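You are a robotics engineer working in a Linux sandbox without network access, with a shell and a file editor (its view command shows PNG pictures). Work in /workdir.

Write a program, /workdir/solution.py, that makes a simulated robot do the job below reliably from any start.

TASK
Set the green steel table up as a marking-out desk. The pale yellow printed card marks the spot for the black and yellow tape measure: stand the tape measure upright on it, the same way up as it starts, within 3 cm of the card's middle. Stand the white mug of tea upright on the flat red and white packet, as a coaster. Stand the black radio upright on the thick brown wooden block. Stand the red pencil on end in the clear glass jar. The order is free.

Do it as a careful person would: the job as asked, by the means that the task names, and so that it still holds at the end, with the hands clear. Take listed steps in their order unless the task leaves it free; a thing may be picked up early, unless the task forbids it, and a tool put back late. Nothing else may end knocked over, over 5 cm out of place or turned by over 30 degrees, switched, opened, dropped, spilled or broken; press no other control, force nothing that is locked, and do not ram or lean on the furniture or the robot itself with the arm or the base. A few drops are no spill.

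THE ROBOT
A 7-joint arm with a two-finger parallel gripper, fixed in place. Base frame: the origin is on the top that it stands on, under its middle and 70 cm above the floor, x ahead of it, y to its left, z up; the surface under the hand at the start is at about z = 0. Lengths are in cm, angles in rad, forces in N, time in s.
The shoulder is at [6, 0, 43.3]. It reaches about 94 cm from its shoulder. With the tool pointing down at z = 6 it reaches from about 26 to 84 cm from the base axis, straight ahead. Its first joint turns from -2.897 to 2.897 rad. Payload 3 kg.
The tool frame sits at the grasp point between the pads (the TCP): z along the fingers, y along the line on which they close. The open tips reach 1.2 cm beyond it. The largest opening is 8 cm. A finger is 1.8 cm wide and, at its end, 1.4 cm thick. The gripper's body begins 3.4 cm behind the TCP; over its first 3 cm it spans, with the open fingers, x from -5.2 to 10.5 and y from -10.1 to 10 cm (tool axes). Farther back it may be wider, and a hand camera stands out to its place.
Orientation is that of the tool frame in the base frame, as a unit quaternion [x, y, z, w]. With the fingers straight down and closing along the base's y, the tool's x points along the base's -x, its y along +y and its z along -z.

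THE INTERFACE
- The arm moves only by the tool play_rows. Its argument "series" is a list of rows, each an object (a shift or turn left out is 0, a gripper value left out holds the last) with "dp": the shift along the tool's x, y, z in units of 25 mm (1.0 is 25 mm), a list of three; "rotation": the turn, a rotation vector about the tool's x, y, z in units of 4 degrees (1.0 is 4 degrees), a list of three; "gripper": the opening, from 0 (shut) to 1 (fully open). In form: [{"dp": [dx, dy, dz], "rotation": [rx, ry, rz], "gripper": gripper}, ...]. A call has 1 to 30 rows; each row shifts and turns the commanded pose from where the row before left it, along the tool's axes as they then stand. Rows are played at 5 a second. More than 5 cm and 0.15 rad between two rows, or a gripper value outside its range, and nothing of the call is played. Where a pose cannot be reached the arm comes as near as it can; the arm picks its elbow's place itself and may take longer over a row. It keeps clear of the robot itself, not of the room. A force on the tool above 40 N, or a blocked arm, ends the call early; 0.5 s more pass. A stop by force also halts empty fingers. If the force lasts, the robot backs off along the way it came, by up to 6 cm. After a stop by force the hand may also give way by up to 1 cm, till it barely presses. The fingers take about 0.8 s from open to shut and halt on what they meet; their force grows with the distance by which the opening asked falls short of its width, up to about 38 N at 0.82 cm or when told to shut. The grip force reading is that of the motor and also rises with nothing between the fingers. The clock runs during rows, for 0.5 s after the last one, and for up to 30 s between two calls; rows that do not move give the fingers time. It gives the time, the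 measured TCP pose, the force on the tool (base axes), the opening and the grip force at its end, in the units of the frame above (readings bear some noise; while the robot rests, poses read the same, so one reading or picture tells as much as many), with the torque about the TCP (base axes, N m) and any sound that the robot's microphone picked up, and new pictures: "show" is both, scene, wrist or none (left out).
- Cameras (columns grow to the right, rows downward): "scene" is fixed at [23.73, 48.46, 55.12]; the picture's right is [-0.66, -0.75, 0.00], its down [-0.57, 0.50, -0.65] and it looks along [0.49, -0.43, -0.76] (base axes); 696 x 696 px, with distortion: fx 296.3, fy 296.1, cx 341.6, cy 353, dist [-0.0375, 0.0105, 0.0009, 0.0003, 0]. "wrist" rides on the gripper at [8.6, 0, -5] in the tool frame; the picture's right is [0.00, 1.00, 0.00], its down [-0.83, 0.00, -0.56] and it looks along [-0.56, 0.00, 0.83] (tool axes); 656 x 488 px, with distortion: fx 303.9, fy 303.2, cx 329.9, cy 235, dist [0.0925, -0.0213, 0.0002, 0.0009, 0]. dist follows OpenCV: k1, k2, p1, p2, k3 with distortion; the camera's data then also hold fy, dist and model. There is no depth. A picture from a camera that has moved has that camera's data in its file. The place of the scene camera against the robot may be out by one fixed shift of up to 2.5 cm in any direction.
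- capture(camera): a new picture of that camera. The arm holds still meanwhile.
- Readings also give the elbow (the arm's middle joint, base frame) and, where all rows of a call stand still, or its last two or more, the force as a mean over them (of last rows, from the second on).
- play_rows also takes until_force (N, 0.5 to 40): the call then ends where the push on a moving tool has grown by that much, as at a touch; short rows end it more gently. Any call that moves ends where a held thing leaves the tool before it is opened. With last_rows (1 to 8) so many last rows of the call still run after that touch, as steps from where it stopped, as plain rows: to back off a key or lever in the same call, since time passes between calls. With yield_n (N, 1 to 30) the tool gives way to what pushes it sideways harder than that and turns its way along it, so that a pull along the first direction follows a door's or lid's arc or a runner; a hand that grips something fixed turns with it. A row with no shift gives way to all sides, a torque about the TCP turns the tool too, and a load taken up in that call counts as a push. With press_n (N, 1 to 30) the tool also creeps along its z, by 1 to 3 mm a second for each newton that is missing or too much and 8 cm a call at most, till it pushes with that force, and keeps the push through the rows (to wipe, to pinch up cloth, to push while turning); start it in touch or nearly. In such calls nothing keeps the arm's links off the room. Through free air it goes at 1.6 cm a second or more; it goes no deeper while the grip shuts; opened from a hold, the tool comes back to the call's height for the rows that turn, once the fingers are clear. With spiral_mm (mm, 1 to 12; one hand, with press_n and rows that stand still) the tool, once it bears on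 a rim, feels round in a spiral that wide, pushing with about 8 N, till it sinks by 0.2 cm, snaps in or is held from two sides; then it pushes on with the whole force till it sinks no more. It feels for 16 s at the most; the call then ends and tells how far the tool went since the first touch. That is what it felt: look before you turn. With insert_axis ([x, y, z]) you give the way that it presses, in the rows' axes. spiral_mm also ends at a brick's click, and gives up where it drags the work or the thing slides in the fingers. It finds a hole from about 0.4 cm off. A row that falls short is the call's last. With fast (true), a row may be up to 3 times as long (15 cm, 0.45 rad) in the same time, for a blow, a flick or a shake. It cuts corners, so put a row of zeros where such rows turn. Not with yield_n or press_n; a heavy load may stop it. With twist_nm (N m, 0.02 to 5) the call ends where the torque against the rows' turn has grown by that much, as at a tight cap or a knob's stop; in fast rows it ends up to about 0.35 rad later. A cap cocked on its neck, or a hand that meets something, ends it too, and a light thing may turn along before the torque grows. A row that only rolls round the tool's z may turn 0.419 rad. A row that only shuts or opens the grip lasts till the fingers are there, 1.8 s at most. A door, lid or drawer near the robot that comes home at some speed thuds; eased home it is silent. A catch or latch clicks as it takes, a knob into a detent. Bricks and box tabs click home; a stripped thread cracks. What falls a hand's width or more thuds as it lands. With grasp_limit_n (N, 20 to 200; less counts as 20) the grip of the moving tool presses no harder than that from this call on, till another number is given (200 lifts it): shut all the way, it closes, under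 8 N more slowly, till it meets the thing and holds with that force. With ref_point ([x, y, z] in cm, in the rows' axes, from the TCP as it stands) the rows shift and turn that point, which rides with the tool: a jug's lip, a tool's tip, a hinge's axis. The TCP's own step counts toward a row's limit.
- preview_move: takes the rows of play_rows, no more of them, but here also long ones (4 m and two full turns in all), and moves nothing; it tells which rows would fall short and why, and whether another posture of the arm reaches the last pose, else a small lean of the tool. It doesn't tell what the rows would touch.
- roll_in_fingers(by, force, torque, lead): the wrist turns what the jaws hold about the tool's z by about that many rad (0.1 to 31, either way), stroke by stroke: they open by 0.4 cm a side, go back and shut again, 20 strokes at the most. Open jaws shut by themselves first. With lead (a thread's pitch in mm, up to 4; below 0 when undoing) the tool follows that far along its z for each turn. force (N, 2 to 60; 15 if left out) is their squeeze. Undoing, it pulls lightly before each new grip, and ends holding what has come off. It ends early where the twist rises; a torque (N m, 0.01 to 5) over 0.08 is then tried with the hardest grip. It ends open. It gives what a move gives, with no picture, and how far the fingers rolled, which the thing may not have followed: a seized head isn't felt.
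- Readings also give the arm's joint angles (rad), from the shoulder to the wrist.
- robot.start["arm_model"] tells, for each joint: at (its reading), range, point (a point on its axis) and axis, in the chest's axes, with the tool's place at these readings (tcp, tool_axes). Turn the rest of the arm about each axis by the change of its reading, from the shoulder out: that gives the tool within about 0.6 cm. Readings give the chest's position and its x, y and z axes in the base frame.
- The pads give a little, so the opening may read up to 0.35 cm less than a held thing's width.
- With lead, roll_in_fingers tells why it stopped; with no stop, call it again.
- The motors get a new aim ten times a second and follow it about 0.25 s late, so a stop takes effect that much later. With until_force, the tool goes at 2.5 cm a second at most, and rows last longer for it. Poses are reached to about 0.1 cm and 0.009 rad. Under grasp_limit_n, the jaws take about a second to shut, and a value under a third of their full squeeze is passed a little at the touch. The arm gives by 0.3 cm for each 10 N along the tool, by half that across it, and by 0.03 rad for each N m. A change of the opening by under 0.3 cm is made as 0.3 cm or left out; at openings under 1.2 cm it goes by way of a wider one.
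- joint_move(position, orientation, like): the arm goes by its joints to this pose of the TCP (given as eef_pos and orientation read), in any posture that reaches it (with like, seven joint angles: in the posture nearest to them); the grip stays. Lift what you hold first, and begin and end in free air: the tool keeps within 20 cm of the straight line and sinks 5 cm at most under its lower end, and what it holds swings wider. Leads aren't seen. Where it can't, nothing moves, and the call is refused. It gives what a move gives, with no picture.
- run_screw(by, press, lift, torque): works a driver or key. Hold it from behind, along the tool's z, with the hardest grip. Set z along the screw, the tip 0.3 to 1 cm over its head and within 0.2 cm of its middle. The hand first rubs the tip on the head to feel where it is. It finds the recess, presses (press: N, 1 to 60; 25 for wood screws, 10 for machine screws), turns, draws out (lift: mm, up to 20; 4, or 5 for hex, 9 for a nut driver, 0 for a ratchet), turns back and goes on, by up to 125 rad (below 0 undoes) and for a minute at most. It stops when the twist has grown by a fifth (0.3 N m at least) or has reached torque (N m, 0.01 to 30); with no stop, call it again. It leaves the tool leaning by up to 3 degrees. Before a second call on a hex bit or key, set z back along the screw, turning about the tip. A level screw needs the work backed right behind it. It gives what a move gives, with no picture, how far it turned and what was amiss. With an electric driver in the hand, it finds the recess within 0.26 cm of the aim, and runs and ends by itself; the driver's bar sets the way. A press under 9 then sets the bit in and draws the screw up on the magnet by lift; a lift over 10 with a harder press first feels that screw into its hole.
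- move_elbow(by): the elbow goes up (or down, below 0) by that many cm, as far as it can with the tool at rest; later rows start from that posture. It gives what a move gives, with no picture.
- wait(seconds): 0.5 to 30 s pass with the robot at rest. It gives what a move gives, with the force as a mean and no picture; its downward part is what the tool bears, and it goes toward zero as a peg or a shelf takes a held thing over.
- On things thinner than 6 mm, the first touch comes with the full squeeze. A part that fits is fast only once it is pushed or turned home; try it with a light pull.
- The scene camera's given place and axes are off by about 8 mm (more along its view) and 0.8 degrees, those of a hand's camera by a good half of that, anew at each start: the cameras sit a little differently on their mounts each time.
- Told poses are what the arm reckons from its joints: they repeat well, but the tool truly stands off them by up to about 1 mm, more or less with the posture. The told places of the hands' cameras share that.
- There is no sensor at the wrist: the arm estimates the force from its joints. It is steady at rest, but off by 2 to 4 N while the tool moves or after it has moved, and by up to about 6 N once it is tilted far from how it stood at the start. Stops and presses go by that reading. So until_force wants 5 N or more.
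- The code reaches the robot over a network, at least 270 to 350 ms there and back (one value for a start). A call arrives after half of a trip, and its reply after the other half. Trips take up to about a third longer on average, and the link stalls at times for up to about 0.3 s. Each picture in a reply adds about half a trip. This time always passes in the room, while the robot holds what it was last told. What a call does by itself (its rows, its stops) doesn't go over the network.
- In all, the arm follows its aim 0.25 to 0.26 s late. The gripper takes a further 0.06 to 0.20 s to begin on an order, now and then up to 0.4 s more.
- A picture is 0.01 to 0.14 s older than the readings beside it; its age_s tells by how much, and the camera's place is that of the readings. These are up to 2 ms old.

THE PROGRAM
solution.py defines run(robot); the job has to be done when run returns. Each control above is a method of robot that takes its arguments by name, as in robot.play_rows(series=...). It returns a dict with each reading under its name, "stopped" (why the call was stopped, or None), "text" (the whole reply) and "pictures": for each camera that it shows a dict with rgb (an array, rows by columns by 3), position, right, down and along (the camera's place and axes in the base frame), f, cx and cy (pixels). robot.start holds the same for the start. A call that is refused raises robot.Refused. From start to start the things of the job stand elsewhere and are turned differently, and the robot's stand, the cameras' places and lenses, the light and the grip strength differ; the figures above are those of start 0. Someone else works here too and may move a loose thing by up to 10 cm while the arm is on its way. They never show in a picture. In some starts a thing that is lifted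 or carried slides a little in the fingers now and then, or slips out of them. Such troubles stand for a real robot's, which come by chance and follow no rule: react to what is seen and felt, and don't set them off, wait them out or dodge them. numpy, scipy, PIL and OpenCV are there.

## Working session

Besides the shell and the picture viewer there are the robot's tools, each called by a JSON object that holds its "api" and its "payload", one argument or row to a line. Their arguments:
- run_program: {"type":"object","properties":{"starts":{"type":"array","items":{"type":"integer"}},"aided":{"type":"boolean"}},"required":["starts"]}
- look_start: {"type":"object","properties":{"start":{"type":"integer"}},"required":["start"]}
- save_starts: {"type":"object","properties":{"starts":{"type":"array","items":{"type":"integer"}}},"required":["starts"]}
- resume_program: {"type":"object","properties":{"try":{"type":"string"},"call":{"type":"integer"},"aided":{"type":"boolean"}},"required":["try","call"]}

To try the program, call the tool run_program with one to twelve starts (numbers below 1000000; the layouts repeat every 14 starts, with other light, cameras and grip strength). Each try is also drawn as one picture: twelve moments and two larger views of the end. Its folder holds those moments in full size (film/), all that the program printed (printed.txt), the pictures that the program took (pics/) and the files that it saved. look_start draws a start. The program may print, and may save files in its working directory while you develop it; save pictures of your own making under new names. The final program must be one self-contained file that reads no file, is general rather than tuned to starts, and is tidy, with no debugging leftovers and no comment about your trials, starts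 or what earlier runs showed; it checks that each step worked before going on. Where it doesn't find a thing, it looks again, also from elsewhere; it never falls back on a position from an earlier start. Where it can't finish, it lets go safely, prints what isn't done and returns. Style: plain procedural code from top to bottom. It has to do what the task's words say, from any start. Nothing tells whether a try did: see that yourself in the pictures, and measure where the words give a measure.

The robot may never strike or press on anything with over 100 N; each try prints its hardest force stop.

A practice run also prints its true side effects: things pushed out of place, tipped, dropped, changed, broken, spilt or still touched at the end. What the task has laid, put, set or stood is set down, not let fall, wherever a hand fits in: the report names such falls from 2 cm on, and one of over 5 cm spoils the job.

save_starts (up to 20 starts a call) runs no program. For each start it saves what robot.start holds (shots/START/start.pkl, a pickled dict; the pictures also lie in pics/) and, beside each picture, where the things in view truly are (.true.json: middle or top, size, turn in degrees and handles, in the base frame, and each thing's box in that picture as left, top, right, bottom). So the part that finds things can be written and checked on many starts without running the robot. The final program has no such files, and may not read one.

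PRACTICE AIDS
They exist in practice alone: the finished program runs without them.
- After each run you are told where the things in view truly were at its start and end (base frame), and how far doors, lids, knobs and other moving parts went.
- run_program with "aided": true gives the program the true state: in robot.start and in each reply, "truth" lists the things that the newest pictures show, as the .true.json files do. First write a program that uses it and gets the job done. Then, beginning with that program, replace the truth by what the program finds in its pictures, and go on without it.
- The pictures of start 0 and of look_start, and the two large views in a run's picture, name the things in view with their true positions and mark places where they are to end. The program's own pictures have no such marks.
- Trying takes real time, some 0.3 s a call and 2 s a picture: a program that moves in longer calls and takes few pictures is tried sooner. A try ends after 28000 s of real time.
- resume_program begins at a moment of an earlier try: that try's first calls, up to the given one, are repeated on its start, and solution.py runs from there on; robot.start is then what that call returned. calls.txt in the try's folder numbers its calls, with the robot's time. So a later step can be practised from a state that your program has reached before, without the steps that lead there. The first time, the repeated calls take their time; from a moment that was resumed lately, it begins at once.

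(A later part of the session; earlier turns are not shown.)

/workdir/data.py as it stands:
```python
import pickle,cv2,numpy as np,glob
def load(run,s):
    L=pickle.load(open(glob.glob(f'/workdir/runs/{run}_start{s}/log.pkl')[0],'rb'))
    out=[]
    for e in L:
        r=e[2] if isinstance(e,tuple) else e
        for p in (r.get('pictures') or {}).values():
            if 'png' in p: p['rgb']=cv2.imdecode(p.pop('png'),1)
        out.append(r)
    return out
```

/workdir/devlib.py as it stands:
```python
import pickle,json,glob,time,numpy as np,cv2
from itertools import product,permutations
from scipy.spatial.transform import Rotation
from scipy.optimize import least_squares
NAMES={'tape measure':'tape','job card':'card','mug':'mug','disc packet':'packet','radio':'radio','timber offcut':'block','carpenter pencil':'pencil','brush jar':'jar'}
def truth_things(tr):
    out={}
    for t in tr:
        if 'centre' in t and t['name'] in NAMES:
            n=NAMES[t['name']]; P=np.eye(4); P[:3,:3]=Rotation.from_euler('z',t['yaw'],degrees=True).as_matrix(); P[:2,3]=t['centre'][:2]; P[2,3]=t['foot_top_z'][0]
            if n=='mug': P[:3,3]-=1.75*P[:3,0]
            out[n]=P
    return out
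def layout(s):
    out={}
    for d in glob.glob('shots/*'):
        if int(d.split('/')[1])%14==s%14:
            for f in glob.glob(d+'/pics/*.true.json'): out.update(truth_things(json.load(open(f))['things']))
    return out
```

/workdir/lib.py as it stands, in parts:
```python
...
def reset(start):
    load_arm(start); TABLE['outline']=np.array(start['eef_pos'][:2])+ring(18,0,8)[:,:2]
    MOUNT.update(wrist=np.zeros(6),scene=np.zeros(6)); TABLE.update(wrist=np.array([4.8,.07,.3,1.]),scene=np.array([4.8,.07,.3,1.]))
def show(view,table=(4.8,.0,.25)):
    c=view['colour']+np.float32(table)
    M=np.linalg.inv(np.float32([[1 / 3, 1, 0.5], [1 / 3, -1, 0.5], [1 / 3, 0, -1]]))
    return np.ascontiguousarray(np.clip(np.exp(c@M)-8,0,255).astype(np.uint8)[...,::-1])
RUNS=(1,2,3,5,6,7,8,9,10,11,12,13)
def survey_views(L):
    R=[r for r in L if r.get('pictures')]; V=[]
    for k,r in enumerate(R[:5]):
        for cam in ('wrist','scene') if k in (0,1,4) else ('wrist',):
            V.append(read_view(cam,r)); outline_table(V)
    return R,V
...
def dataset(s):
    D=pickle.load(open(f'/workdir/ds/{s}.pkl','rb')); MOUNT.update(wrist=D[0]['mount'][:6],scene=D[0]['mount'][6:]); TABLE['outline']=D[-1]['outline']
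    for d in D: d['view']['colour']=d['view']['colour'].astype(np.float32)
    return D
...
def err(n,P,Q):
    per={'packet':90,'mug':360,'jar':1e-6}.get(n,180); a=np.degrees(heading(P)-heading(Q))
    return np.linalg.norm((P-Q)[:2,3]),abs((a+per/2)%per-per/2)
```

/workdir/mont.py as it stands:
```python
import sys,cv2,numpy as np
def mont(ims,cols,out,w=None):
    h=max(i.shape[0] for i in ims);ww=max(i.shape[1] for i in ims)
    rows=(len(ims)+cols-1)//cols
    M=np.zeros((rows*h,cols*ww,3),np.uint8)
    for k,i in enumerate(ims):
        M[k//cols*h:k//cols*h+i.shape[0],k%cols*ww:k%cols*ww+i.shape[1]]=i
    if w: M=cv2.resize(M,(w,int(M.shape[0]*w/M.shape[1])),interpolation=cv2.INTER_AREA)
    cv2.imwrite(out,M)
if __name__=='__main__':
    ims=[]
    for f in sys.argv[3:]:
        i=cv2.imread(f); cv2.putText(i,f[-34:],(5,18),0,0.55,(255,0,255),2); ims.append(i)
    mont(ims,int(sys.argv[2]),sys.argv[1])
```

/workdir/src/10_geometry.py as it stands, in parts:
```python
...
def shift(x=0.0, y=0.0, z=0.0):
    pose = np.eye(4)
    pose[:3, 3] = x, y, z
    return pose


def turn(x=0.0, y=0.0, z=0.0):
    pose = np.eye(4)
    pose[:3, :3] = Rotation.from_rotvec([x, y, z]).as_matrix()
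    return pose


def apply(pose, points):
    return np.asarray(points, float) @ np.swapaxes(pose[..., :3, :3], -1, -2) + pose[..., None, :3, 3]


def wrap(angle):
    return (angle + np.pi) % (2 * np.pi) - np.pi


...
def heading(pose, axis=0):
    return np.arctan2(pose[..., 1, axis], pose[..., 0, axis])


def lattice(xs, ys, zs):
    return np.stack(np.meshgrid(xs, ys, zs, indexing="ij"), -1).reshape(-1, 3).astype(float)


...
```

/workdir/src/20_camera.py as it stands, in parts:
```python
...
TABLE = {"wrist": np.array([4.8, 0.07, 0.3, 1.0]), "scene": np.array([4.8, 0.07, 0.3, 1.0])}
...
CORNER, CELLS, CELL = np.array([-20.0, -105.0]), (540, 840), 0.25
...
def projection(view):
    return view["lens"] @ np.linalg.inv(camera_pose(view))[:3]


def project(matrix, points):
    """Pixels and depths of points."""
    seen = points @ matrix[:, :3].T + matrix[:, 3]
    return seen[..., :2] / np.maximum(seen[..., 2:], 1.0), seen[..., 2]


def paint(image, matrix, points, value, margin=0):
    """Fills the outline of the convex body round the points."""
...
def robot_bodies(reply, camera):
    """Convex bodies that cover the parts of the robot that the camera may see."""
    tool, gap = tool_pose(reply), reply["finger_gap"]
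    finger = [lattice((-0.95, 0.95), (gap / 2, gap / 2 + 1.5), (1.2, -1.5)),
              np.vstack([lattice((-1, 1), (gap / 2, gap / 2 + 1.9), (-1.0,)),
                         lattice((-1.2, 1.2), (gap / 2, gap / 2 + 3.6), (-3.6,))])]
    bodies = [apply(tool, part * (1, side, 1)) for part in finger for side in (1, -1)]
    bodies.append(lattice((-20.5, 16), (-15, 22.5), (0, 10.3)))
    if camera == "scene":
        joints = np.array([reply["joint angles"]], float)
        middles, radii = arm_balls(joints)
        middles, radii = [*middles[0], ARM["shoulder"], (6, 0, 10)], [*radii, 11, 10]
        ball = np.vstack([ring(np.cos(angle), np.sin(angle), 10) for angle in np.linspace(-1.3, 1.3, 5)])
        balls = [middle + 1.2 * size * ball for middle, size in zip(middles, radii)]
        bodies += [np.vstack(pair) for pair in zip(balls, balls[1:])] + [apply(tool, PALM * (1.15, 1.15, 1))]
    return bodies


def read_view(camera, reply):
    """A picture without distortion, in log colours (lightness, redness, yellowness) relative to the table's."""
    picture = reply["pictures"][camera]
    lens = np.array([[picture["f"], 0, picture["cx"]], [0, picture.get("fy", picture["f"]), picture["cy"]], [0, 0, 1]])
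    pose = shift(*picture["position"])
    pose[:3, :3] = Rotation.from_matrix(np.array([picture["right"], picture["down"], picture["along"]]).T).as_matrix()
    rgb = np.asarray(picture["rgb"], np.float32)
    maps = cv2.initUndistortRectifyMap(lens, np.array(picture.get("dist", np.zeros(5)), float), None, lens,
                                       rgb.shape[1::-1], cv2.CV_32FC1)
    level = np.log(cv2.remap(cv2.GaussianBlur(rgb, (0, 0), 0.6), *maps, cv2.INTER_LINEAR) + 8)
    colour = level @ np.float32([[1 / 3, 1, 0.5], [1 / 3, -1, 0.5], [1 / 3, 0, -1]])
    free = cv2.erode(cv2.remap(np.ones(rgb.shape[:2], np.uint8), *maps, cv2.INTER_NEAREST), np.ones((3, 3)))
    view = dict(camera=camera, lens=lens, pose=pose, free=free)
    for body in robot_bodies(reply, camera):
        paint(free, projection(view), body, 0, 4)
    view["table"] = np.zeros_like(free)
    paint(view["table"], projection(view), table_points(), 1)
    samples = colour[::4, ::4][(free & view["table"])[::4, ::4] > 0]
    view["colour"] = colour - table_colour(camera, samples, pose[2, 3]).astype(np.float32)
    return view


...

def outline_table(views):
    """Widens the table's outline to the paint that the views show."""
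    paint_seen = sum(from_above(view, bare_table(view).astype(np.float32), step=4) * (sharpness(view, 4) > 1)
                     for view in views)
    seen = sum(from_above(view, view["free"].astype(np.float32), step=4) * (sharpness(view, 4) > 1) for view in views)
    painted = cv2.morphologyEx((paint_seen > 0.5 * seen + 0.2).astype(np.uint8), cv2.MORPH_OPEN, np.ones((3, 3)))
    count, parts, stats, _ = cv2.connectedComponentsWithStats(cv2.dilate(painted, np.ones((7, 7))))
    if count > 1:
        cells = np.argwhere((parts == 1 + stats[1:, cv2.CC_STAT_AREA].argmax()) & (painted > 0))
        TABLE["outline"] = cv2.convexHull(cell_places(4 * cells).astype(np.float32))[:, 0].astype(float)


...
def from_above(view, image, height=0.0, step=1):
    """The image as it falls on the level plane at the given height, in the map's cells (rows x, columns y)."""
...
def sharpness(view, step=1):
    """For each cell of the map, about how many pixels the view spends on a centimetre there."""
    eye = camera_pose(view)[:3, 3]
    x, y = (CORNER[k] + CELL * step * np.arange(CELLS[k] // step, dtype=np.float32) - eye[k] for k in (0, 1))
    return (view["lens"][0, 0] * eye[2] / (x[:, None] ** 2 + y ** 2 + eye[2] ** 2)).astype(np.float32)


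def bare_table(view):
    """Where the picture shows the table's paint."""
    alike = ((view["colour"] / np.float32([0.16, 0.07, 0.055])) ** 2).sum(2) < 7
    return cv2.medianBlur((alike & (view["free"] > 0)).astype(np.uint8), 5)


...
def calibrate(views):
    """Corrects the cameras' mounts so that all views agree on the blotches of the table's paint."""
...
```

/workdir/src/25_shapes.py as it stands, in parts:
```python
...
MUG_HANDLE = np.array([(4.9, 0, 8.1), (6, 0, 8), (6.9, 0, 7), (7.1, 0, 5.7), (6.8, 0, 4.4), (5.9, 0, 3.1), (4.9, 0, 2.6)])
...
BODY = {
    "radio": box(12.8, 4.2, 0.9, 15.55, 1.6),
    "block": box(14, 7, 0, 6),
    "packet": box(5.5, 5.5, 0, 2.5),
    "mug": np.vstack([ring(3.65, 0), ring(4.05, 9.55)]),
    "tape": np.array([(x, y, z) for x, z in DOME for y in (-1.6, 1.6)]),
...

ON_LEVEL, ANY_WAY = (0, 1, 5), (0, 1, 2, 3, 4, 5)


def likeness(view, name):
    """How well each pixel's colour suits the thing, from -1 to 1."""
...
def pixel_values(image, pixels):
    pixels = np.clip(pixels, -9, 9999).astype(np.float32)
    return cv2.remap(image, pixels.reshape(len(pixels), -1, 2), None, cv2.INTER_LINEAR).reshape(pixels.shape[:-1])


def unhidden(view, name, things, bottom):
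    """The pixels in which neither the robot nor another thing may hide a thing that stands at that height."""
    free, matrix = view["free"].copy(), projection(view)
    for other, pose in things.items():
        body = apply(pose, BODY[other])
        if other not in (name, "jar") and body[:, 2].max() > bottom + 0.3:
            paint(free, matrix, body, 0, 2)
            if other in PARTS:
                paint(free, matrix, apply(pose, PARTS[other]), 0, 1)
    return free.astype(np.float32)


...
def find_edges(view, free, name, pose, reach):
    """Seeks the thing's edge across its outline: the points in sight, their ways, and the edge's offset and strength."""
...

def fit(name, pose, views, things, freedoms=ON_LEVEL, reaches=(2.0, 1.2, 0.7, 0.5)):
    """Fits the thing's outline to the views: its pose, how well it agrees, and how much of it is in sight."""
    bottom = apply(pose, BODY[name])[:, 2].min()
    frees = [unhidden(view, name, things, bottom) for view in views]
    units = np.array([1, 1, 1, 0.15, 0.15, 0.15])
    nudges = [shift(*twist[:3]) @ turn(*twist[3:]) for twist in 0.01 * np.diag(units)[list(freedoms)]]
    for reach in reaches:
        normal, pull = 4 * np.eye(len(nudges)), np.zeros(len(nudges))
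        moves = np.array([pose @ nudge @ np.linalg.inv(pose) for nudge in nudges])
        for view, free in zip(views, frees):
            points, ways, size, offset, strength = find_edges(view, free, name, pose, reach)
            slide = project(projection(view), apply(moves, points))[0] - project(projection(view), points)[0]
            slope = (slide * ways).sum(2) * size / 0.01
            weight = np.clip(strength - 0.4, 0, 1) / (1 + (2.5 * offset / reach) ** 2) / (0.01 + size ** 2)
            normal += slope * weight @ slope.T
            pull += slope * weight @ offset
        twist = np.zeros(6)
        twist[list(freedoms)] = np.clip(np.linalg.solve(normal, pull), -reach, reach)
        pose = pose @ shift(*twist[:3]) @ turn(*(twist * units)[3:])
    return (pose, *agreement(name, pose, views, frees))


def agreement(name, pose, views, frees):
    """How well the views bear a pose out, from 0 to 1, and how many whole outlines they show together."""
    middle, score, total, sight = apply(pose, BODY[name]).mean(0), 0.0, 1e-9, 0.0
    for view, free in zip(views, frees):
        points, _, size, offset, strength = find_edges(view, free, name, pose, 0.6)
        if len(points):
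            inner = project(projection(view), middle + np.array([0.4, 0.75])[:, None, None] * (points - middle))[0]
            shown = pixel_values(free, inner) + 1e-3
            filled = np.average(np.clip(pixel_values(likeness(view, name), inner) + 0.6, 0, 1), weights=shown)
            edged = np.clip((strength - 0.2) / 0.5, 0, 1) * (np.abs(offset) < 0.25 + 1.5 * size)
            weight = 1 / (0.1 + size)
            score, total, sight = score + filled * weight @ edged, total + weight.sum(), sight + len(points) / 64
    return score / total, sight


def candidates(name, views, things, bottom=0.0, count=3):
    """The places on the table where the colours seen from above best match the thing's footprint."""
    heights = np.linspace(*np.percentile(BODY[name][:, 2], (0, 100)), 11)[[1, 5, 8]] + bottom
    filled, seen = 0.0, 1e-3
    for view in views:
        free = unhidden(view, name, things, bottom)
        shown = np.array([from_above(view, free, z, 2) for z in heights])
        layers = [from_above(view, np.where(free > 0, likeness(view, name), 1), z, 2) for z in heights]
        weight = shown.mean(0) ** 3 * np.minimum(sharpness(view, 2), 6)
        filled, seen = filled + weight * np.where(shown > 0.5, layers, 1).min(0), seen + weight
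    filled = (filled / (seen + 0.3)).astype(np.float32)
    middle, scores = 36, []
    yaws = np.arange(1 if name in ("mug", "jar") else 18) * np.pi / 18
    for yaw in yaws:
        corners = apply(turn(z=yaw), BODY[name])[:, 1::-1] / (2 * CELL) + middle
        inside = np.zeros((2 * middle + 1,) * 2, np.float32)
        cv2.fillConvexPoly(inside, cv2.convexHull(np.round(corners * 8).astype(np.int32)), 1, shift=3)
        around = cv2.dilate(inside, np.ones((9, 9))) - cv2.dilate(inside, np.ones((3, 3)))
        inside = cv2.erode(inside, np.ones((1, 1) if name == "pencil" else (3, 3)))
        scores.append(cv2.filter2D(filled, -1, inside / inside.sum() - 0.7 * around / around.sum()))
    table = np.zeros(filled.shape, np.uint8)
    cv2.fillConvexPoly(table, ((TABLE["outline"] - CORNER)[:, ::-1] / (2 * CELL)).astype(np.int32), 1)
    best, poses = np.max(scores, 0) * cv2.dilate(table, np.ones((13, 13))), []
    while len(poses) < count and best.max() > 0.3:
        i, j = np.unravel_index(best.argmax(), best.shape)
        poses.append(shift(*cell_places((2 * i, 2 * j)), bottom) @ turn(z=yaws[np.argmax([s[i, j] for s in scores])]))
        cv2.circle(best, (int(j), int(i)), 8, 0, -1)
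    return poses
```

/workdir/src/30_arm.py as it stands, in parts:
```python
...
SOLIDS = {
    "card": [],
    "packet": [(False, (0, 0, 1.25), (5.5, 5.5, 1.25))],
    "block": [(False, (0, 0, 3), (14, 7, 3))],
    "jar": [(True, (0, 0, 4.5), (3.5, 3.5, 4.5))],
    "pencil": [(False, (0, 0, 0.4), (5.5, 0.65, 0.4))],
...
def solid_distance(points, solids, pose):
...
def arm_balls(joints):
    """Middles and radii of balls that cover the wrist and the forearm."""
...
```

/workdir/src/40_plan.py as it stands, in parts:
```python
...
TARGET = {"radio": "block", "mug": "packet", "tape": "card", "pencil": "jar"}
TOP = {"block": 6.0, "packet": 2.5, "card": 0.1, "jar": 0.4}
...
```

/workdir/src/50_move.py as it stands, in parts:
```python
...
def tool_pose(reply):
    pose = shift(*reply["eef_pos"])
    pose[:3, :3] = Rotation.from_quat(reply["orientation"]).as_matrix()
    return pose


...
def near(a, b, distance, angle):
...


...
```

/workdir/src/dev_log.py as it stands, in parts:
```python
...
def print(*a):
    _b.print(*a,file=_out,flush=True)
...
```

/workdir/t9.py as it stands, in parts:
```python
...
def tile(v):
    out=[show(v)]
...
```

View /workdir/v/a.png

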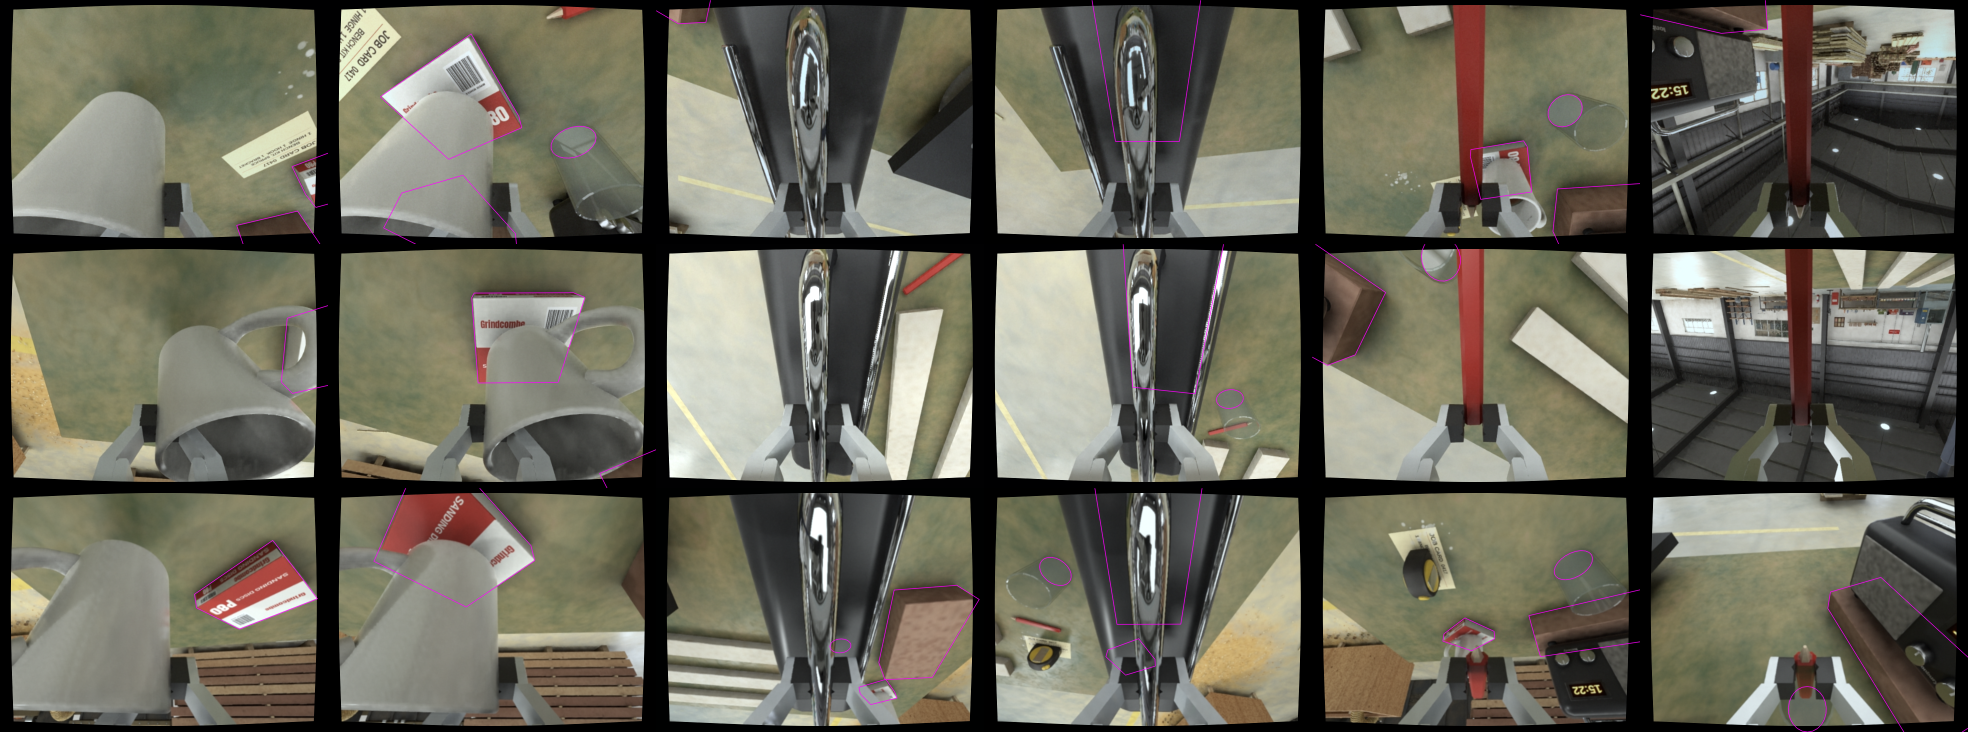

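```bash
cd /workdir && for s in 3 5 10 13 8; do echo == $s; grep -n -B3 -A2 "left the tool" runs/004_start$s/dev.txt | cut -c1-200 | head -14; done; for s in 3 7; do echo == $s; grep -B7 MOVED runs/004_start$s/dev.txt | cut -c1-130; done; tail -12 runs/004_start13/printed.txt | cut -c1-300
```

```text
== 3
41-   #27 play_ 5 t74 [83.82, -11.23, 4.46] F [0.0, 0.0, 0.5] M [0.02, -0.03, -0.09] gap 6.22 0.1 q [-0.2, 1.3, 0.1, 1.0, 0.4, 0.7, -1.3]
42-err [ 0.03 -0.02  0.04]
43-   #28 play_ 3 t76 [83.81, -11.22, 4.43] F [0.7, 0.2, 0.7] M [0.02, -0.01, -0.1] gap 3.2 21.9 q [-0.2, 1.3, 0.1, 1.0, 0.4, 0.7, -1.3]
44:   #29 play_ 7 t78 [83.8, -11.2, 9.24] F [0.2, 1.1, -1.6] M [-0.05, 0.11, -0.22] gap 0.0 12.3 q [-0.2, 1.2, 0.1, 1.1, 0.4, 0.7, -1.3] stopped in row 6: the held thing left the tool
45-err [0. 0. 0.]
46-   #30 play_ 21 t84 [67.11, 7.94, 9.43] F [1.6, -0.1, 0.2] M [0.1, 0.15, -0.14] gap 0.0 12.0 q [-0.1, 0.8, 0.3, 2.0, 0.5, 0.2, -1.3]
== 5
19-   #15 play_ 5 t49 [32.11, 13.02, 7.87] F [-0.5, -1.2, 2.4] M [-0.07, -0.27, 0.14] gap 3.0 0.0 q [0.3, 0.4, 0.3, 2.8, 1.1, 0.0, -3.1]
20-err [ 0.03 -0.04  0.01]
21-   #16 play_ 3 t51 [32.07, 13.02, 7.91] F [1.2, -0.7, 4.7] M [-0.25, 0.02, -0.02] gap 0.57 33.0 q [0.3, 0.4, 0.3, 2.8, 1.1, 0.0, -3.1]
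22:   #17 play_ 10 t53 [33.83, 13.99, 13.87] F [-1.9, -0.7, -2.1] M [-0.16, -0.27, -0.04] gap 0.0 26.8 q [0.5, 0.2, 0.0, 2.9, 0.7, 0.2, -2.7] stopped in row 6: the held thing left the tool
23-      T mug [33.0, 11.9, 4.8] 24.0 0 in tool [1.96 2.22 8.86]
24-err [0. 0. 0.]
== 10
17-   #13 play_ 5 t32 [69.21, -45.66, 7.56] F [0.2, 0.0, 0.3] M [0.07, 0.01, 0.2] gap 3.03 0.1 q [-0.6, 1.3, -0.0, 0.8, 0.0, 1.0, -1.5]
18-err [ 0.01  0.05 -0.04]
19-   #14 play_ 3 t34 [69.26, -45.72, 7.64] F [-0.5, 1.5, 2.4] M [-0.18, -0.26, 0.03] gap 0.59 30.1 q [-0.6, 1.3, -0.0, 0.8, 0.0, 1.0, -1.5]
20:   #15 play_ 7 t36 [69.23, -45.71, 12.57] F [-0.2, 1.2, -1.0] M [0.02, -0.09, 0.03] gap 0.0 21.0 q [-0.6, 1.2, -0.0, 0.9, 0.0, 1.0, -1.5] stopped in row 7: the held thing left the tool
21-      T mug [66.1, -45.2, 4.8] -134.0 0 in tool [1.59 2.78 7.76]
22-err [0. 0. 0.]
== 13
17-   #13 play_ 5 t32 [60.86, -64.34, 8.44] F [0.7, -1.6, -0.5] M [0.09, 0.2, -0.13] gap 2.96 0.1 q [-0.8, 1.4, -0.1, 0.9, -0.4, 0.4, 0.7]
18-err [-0.05  0.03  0.05]
19-   #14 play_ 3 t34 [60.9, -64.35, 8.49] F [1.6, -2.0, 0.8] M [0.27, -0.07, -0.16] gap 0.63 35.8 q [-0.8, 1.4, -0.1, 0.9, -0.4, 0.4, 0.7]
20:   #15 play_ 7 t36 [60.95, -64.39, 13.41] F [-0.2, -2.0, 0.5] M [0.05, 0.19, -0.1] gap 0.0 27.8 q [-0.8, 1.2, -0.1, 1.0, -0.4, 0.4, 0.7] stopped in row 7: the held thing left the tool
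21-      T mug [58.8, -64.7, 4.8] 141.0 0 in tool [ 4.69 -2.12  7.23]
22-err [0. 0. 0.]
== 8
61-   #37 play_ 5 t104 [40.0, 7.6, 18.14] F [2.3, 0.8, 0.7] M [-0.15, 0.12, 0.16] gap 4.6 0.1 q [0.2, 0.0, 0.0, 2.9, -0.0, 0.2, 0.9]
62-err [0.   0.   0.04]
63-   #38 play_ 3 t106 [39.99, 7.59, 18.14] F [1.8, 0.4, 1.3] M [0.02, 0.3, 0.01] gap 1.16 40.1 q [0.2, 0.0, 0.0, 2.9, -0.0, 0.2, 0.9]
64:   #39 play_ 9 t108 [40.06, 7.62, 25.74] F [0.5, -1.5, -0.5] M [0.05, -0.21, 0.01] gap 0.0 30.4 q [0.2, -0.2, 0.0, 2.9, 0.0, 0.5, 0.9] stopped in row 7: the held thing left the tool
65-      T radio [29.6, -4.2, 6.0] -42.0 102 in tool [  0.21 -15.71  19.8 ]
66-err [0. 0. 0.]
--
81-   #48 play_ 3 t136 [65.55, -32.35, 1.54] F [0.1, -0.2, 1.0] M [0.02, -0.21, -0.08] gap 3.6 0.2 q [-0.4, 1.1, -0.1, 1.4, -0.3, 0.7, -1.0]
82-err [-0.09  0.06 -0.06]
83-   #49 play_ 3 t138 [65.55, -32.35, 1.53] F [0.1, -0.2, 1.0] M [0.01, -0.22, -0.06] gap 1.2 40.2 q [-0.4, 1.1, -0.1, 1.4, -0.3, 0.7, -1.0]
84:   #50 play_ 19 t141 [65.57, -32.4, 13.1] F [-0.1, -0.1, -0.4] M [-0.06, -0.24, -0.03] gap 0.0 31.4 q [-0.4, 0.9, -0.1, 1.6, -0.3, 0.8, -1.0] stopped in row 10: the held thing left the tool
85-      T carpenter pencil [65.4, -33.1, 0.4] 41.0 0 in tool [-2.68 -0.43 12.43]
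86-err [0. 0. 0.]
== 3
   #45 play_ 4 t134 [38.5, 57.35, 38.07] F [0.8, 1.4, -0.7] M [-0.06, 0.1, -0.28] gap 4.58 0.1 q [1.0, 0.4, 0.1, 1.7, -0.2, 1.0, -
JOB pencil cost 2.67 grasp [4.7 0.  1.5] [-0.26  0.   -0.97] q [ 0.5  0.9 -0.1  2.  -0.4  0.4 -0.7]
   #46 joint 0 t137 [54.96, 25.28, 38.03] F [1.2, 2.1, -0.3] M [-0.14, 0.22, -0.17] gap 4.58 0.0 q [0.6, 0.1, -0.0, 2.0, -0.2, 1.1
   #47 play_ 14 t140 [54.99, 23.32, 10.4] F [1.8, 1.7, 1.6] M [-0.05, 0.23, -0.06] gap 3.58 0.1 q [0.5, 0.6, -0.1, 2.1, -0.4, 0.6,
err [-0.01 -0.01 -0.02]
   #48 play_ 7 t143 [55.01, 22.52, 4.48] F [1.0, 1.3, 2.5] M [-0.04, 0.03, -0.03] gap 3.58 0.1 q [0.5, 0.8, -0.1, 2.0, -0.4, 0.5, 
      T carpenter pencil [61.7, 22.0, 0.4] 92.0 0 in tool [-0.32 -6.67  4.13]
MOVED
== 7
   #47 play_ 9 t140 [71.69, 5.94, 38.0] F [0.0, 0.9, -0.8] M [0.01, 0.13, 0.19] gap 4.54 0.0 q [-0.0, 0.3, 0.1, 1.9, 0.0, 0.8, -2.
JOB pencil cost 3.98 grasp [-4.7  0.   1.5] [ 0.26 -0.   -0.97] q [ 0.5  0.8 -0.1  2.  -0.3  0.5 -0.6]
   #48 joint 0 t144 [55.11, 23.44, 38.03] F [-0.1, 0.1, -0.2] M [0.05, 0.05, 0.29] gap 4.54 0.2 q [0.4, 0.1, 0.1, 2.0, -0.2, 1.2, 
   #49 play_ 14 t147 [54.7, 21.4, 10.39] F [0.5, 0.2, -0.5] M [-0.17, 0.41, 0.21] gap 3.55 0.2 q [0.5, 0.6, -0.1, 2.1, -0.3, 0.6, 
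err [-0.01 -0.03 -0.03]
   #50 play_ 7 t150 [54.59, 20.63, 4.51] F [0.4, 0.2, -0.6] M [-0.27, 0.32, 0.19] gap 3.55 0.1 q [0.5, 0.8, -0.1, 2.1, -0.3, 0.5, 
      T carpenter pencil [59.0, 19.9, 0.4] -99.0 0 in tool [-1.2  -4.46  3.94]
MOVED
```

```bash
cd /workdir && cat > t16.py <<'E'
from lib import *
ims=[]
for s in RUNS:
    L=load('004',s); reset(L[0]); c=np.array(L[0]['pictures']['scene']['position'])
    Q=np.array([r['joint angles'] for r in L if 'joint angles' in r]); Q=np.vstack([np.linspace(a,b,6) for a,b in zip(Q,Q[1:])])
    m,r=arm_balls(Q); d=np.linalg.norm(m-c,axis=2)-r
    print(s,c,'least distance',d.min().round(1),end=' | ')
    for r in L:
        p=(r.get('pictures') or {}).get('wrist')
        if p:
            v=read_view('wrist',r); px,dep=project(projection(v),c[None])
            if dep[0]>5 and 40<px[0,0]<610 and 30<px[0,1]<450 and len(ims)<4:
                im=show(v); cv2.circle(im,px[0].astype(int),25,(255,0,255),2); ims.append(im); break
if ims: mont(ims,4,'v/a.png',1600)
print(len(ims))
E
python3 t16.py
```

```text
1 [ 22.26 -48.68  70.52] least distance 6.1 | 2 [23.34 63.46 70.9 ] least distance 12.4 | 3 [39.77 48.75 70.49] least distance 3.7 | 5 [ 22.95 -47.23  71.8 ] least distance 11.7 | 6 [22.48 63.06 70.87] least distance 12.6 | 7 [  6.86 -47.87  55.66] least distance 16.8 | 8 [ 40.91 -48.56  70.69] least distance 2.7 | 9 [ 40.55 -48.5   71.33] least distance 4.7 | 10 [ 22.92 -48.61  70.67] least distance 13.2 | 11 [  7.08 -48.15  72.3 ] least distance 20.2 | 12 [  6.53 -48.9   54.8 ] least distance 6.4 | 13 [ 23.27 -48.77  70.72] least distance 8.4 | 1
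```

View /workdir/v/a.png

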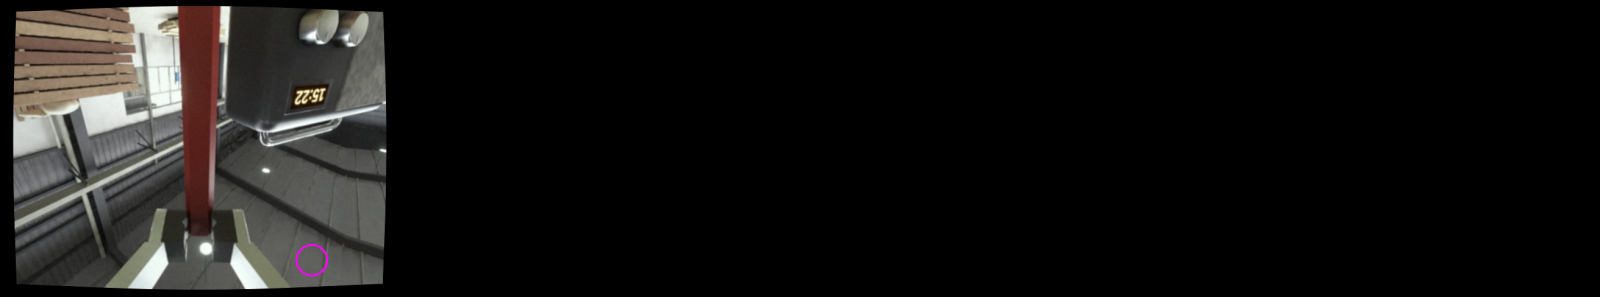

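```bash
cd /workdir && python3 - <<'E'
s=open('src/20_camera.py').read()
s=s.replace("    bodies.append(lattice((-20.5, 16), (-15, 22.5), (0, 10.3)))\n","")
s=s.replace("view = dict(camera=camera, lens=lens, pose=pose, free=free)","view = dict(camera=camera, lens=lens, pose=pose, tool=tool_pose(reply), free=free)")
open('src/20_camera.py','w').write(s)
s=open('src/25_shapes.py').read()
s=s.replace('''    free, matrix = view["free"].copy(), projection(view)
''','''    free, matrix = view["free"].copy(), projection(view)
    paint(free, matrix, PLATE, 0, 2)
''')
s=s.replace('''
ON_LEVEL, ANY_WAY = (0, 1, 5), (0, 1, 2, 3, 4, 5)
''','''PLATE = lattice(np.linspace(-20.5, 16, 6), np.linspace(-15, 22.5, 6), (0, 10.3))
''')
a=s.index('def fit('); b=s.index('def agreement')
s=s[:a]+'''def fit(name, pose, views, things):
    """Slides and turns the thing on its level to fit the views: its pose, how well it agrees, how much is in sight."""
    frees = [unhidden(view, name, things, pose[2, 3]) for view in views]
    for reach in (2.0, 1.2, 0.7, 0.5):
        normal, pull = 4 * np.eye(3), np.zeros(3)
        nudges = np.array([pose @ nudge @ np.linalg.inv(pose) for nudge in (shift(x=0.01), shift(y=0.01), turn(z=0.0015))])
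        for view, free in zip(views, frees):
            points, ways, size, offset, strength = find_edges(view, free, name, pose, reach)
            slide = project(projection(view), apply(nudges, points))[0] - project(projection(view), points)[0]
            slope = (slide * ways).sum(2) * size / 0.01
            weight = np.clip(strength - 0.4, 0, 1) / (1 + (2.5 * offset / reach) ** 2) / (0.01 + size ** 2)
            normal += slope * weight @ slope.T
            pull += slope * weight @ offset
        x, y, spin = np.clip(np.linalg.solve(normal, pull), -reach, reach)
        pose = pose @ shift(x, y) @ turn(z=0.0 if name in ("mug", "jar") else 0.15 * spin)
    return (pose, *agreement(name, pose, views, frees))


'''+s[b:]
open('src/25_shapes.py','w').write(s)
E
cat > src/27_track.py <<'E'
# ---------------------------------------------------------------------------
# Keeping track of things
# ---------------------------------------------------------------------------

THINGS = {}
SURE = set()


def evidence(view, free, image, points):
    """An image's values at points of the room, and zero where they are out of sight."""
    pixels, depth = project(projection(view), points)
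    return pixel_values(image, pixels) * pixel_values(free, pixels) * (depth > 2)


def face_right_way(name, pose, views):
    """Turns a fitted mug to where its handle is seen, and a pencil so that its bare tip is at +x."""
    if name not in ("mug", "pencil"):
        return pose
    frees = [unhidden(view, name, THINGS, pose[2, 3]) for view in views]
    if name == "pencil":
        tips = apply(pose, lattice((5.75, 5.95), (-0.15, 0.15), (0.4,)) * np.array([[[1, 1, 1]], [[-1, 1, 1]]]))
        pale = sum(evidence(view, free, view["colour"] @ np.float32([1, 2, 0]) - 0.15, tips).sum(1)
                   for view, free in zip(views, frees))
        return pose if pale[0] > pale[1] - 0.3 else pose @ turn(z=np.pi)
    yaws = np.arange(120) * np.pi / 60
    turned = np.array([pose @ turn(z=yaw) for yaw in yaws])
    handle = apply(turned, np.vstack([MUG_HANDLE + (0, side, 0) for side in (-0.45, 0.45)]))
    beyond = apply(turned, (MUG_HANDLE - (4, 0, 5.4)) * 1.6 + (4, 0, 5.4))
    score = 0.3 * np.cos(yaws)
    for view, free in zip(views, frees):
        paint(free, projection(view), apply(pose, BODY["mug"]), 0, 1)
        score += evidence(view, free, likeness(view, "mug"), handle).sum(1)
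        score -= evidence(view, free, np.maximum(likeness(view, "mug"), 0), beyond).sum(1)
    return turned[np.argmax(sum(np.roll(score, k) for k in range(-2, 3)))]


def level_under(name, pose):
    """The height of what lies under the thing's middle."""
    spot = np.array([pose[0, 3], pose[1, 3], 1.0])
    return max([TOP[other] for other in ("block", "packet") if name in TARGET and other in THINGS
                and solid_distance(spot, SOLIDS[other], THINGS[other]) < 0], default=0.0)


def standing_pencil(views):
    """The pencil's pose if the views show it standing in the jar, else None."""
    feet, heads = (apply(THINGS["jar"], lattice(*[np.arange(-size, size + 0.1, 0.6)] * 2, (z,)))
                   for size, z in ((2.4, 0.4), (4.2, 11.2)))
    feet, heads = np.repeat(feet, len(heads), 0), np.tile(heads, (len(feet), 1))
    points = feet[:, None] + np.linspace(0.1, 0.95, 9)[:, None] * (heads - feet)[:, None]
    frees = [unhidden(view, "pencil", THINGS, 0.0) for view in views]
    score = sum(evidence(view, free, likeness(view, "pencil"), points).mean(1) for view, free in zip(views, frees))
    best = np.argmax(score)
    shown = sum(evidence(view, free, free, points[best:best + 1]).mean() for view, free in zip(views, frees))
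    if score[best] < max(0.45 * shown, 0.6):
        return None
    way = (heads[best] - feet[best]) / np.linalg.norm(heads[best] - feet[best])
    axis = np.cross((1, 0, 0), way)
    return shift(*feet[best] + 5.5 * way) @ turn(*axis / np.linalg.norm(axis) * np.arccos(way[0])) @ shift(z=-0.4)


def is_standing(name):
    return name == "pencil" and abs(THINGS[name][2, 0]) > 0.7


def locate(name, views):
    """Seeks the thing all over the table; true if it is found beyond doubt."""
    SURE.discard(name)
    for level in (0.0, TOP["packet"], TOP["block"]) if name in TARGET else (0.0,):
        fits = [fit(name, pose, views, THINGS) for pose in candidates(name, views, THINGS, level)
                if level_under(name, pose) == level]
        pose, agreed, sight = max(fits, key=lambda found: found[1] * min(found[2], 0.8), default=(None, 0, 0))
        if agreed > 0.62 and sight > 0.55:
            THINGS[name] = face_right_way(name, pose, views)
            SURE.add(name)
            return True
    if name == "pencil" and "jar" in THINGS:
        pose = standing_pencil(views)
        if pose is not None:
            THINGS[name] = pose
            SURE.add(name)
    return name in SURE


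def track(name, views, closely=True):
    """Checks the thing against new views and seeks it if it has gone; true if they show where it is."""
    if name not in THINGS or is_standing(name):
        return closely and locate(name, views)
    pose, agreed, sight = fit(name, THINGS[name], views, THINGS)
    if sight < (0.25 if closely else 0.5):
        return False
    if agreed < 0.52:
        return locate(name, views)
    if closely or not near(pose, THINGS[name], 0.8, 0.3):
        THINGS[name] = face_right_way(name, pose, views)
    SURE.add(name)
    return True


def map_clutter(views):
    """Notes how far each cell of the map is from the loose timber that lies on the table."""
    pale, seen = 0.0, 1e-3
    for view in views:
        free = unhidden(view, None, THINGS, -1.0)
        weight = from_above(view, free, TIMBER - 0.5, 2) * sharpness(view, 2) ** 2
        pale = pale + weight * from_above(view, (view["colour"][..., 0] > 0.24).astype(np.float32), TIMBER - 0.5, 2)
        seen = seen + weight
    timber = cv2.morphologyEx(((pale > 0.5 * seen) & (table_cells(-3) > 0)).astype(np.uint8), cv2.MORPH_OPEN, np.ones((7, 7)))
    TABLE["clutter"] = 2 * CELL * cv2.distanceTransform(1 - timber, cv2.DIST_L2, 5)


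def clutter_distance(points):
    cells = np.clip(np.round((points[..., :2] - CORNER) / (2 * CELL)), 0, np.array(TABLE["clutter"].shape) - 1).astype(int)
    return np.hypot(TABLE["clutter"][cells[..., 0], cells[..., 1]], np.maximum(points[..., 2] - TIMBER, 0))
E
python3 - <<'E'
s=open('/workdir/src/25_shapes.py').read()
s=s.replace('''    table = np.zeros(filled.shape, np.uint8)
    cv2.fillConvexPoly(table, ((TABLE["outline"] - CORNER)[:, ::-1] / (2 * CELL)).astype(np.int32), 1)
    best, poses = np.max(scores, 0) * cv2.dilate(table, np.ones((13, 13))), []
''','''    best, poses = np.max(scores, 0) * table_cells(3), []
''')
open('/workdir/src/25_shapes.py','w').write(s)
s=open('/workdir/src/20_camera.py').read()
s=s.replace('''def outline_table(views):''','''def table_cells(margin):
    """The table top on the map at half its resolution, widened by the margin."""
    cells = np.zeros((CELLS[0] // 2, CELLS[1] // 2), np.uint8)
    corners = ((TABLE["outline"] - CORNER)[:, ::-1] / (2 * CELL)).astype(np.int32)
    cv2.fillConvexPoly(cells, corners, 1)
    cv2.polylines(cells, [corners], True, int(margin > 0), int(abs(margin) / CELL))
    return cells


def outline_table(views):''')
open('/workdir/src/20_camera.py','w').write(s)
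s=open('/workdir/src/27_track.py').read()
s=s.replace("SURE = set()\n","SURE = set()\nTIMBER = 2.8\n")
open('/workdir/src/27_track.py','w').write(s)
E
cat > t17.py <<'E'
from lib import *
ims=[]
for s in RUNS:
    L=load('004',s); reset(L[0]); R,V=survey_views(L); calibrate(V); T=dataset(s)[4]['T']; THINGS.clear(); SURE.clear(); out=[]
    for n in BODY:
        if not locate(n,V): out.append(n+' NONE'); continue
        e=err(n,THINGS[n],T[n]); a=abs(np.degrees(wrap(heading(THINGS[n])-heading(T[n]))))
        out.append('%s %.2f/%.0f q%.2f'%(n[:3],e[0],a if n in('mug','pencil') else e[1],fit(n,THINGS[n],V,THINGS)[1]))
    print(s,' | '.join(out)); map_clutter(V)
    paint_seen = sum(from_above(view, bare_table(view).astype(np.float32), step=2) * (sharpness(view, 2) > 1) for view in V)
    seen = sum(from_above(view, view["free"].astype(np.float32), step=2) * (sharpness(view, 2) > 1) for view in V)
    im=np.zeros(seen.shape+(3,),np.uint8); im[...,1]=(paint_seen>.5*seen+.2)*150; im[...,2]=(TABLE['clutter']==0)*255; im[...,0]=table_cells(1)*120
    ims.append(im[::-1,::-1])
mont(ims,4,'v/a.png',1400)
E
python3 t17.py
```

```text
1 rad 0.23/0 q0.88 | blo 0.13/0 q0.98 | pac 0.18/0 q0.97 | mug 0.04/1 q0.91 | tap 0.17/3 q0.88 | car 0.07/0 q0.82 | pen 0.07/0 q1.00 | jar 0.08/0 q0.87
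2 rad 0.14/1 q0.91 | blo 0.10/0 q0.99 | pac 0.20/0 q0.99 | mug 0.18/1 q0.81 | tap 0.20/4 q0.86 | car 0.12/0 q0.99 | pen 0.10/0 q1.00 | jar 0.16/0 q0.83
3 rad 0.14/1 q0.82 | blo 0.19/0 q1.00 | pac 0.09/0 q0.96 | mug 0.09/1 q0.95 | tap 0.28/4 q0.83 | car 0.14/0 q0.96 | pen 0.11/0 q1.00 | jar 0.22/0 q0.66
5 rad 0.20/1 q0.68 | blo 0.10/0 q0.90 | pac 0.11/0 q0.99 | mug 0.10/1 q0.90 | tap 0.02/1 q0.96 | car 0.06/1 q0.98 | pen 0.04/0 q0.98 | jar 0.12/0 q0.98
6 rad 0.16/1 q0.82 | blo 0.09/0 q1.00 | pac 0.05/0 q0.98 | mug 0.12/173 q0.97 | tap 0.11/2 q0.87 | car 0.12/0 q0.99 | pen 0.05/0 q1.00 | jar 0.05/0 q0.84
7 rad 0.19/0 q0.92 | blo 0.07/0 q0.99 | pac 0.13/0 q0.97 | mug 0.03/0 q0.86 | tap 0.06/1 q0.94 | car 0.04/0 q0.98 | pen 0.07/0 q1.00 | jar 0.08/0 q0.96
8 rad 0.05/0 q0.90 | blo 0.10/0 q1.00 | pac 0.23/1 q0.96 | mug 0.16/0 q0.90 | tap 0.13/0 q0.77 | car 0.07/0 q1.00 | pen 0.07/0 q1.00 | jar 0.10/0 q0.97
9 rad 0.24/1 q0.88 | blo 0.10/0 q0.98 | pac 0.22/1 q0.99 | mug 0.17/0 q0.87 | tap 0.19/2 q0.74 | car 0.12/0 q0.96 | pen 0.07/0 q1.00 | jar 0.11/0 q0.89
10 rad 0.11/1 q0.87 | blo 0.08/0 q0.98 | pac 0.18/0 q0.99 | mug 0.19/0 q0.88 | tap 0.08/1 q0.91 | car 0.12/0 q1.00 | pen 0.08/0 q1.00 | jar 0.14/0 q0.82
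11 rad 0.13/0 q0.94 | blo 0.12/1 q1.00 | pac 0.04/0 q0.99 | mug 0.05/1 q0.89 | tap 0.14/1 q0.87 | car 0.08/0 q0.98 | pen 0.07/0 q1.00 | jar 0.05/0 q0.88
12 rad 0.11/0 q0.84 | blo 0.07/0 q1.00 | pac 0.02/1 q0.99 | mug 0.03/1 q0.96 | tap 0.11/2 q0.90 | car 0.05/0 q0.97 | pen 0.05/0 q1.00 | jar 0.03/0 q0.93
13 rad 0.11/0 q0.92 | blo 0.13/0 q1.00 | pac 0.10/0 q0.99 | mug 0.20/2 q0.94 | tap 0.21/2 q0.84 | car 0.10/0 q0.99 | pen 0.10/0 q1.00 | jar 0.08/0 q0.96
```

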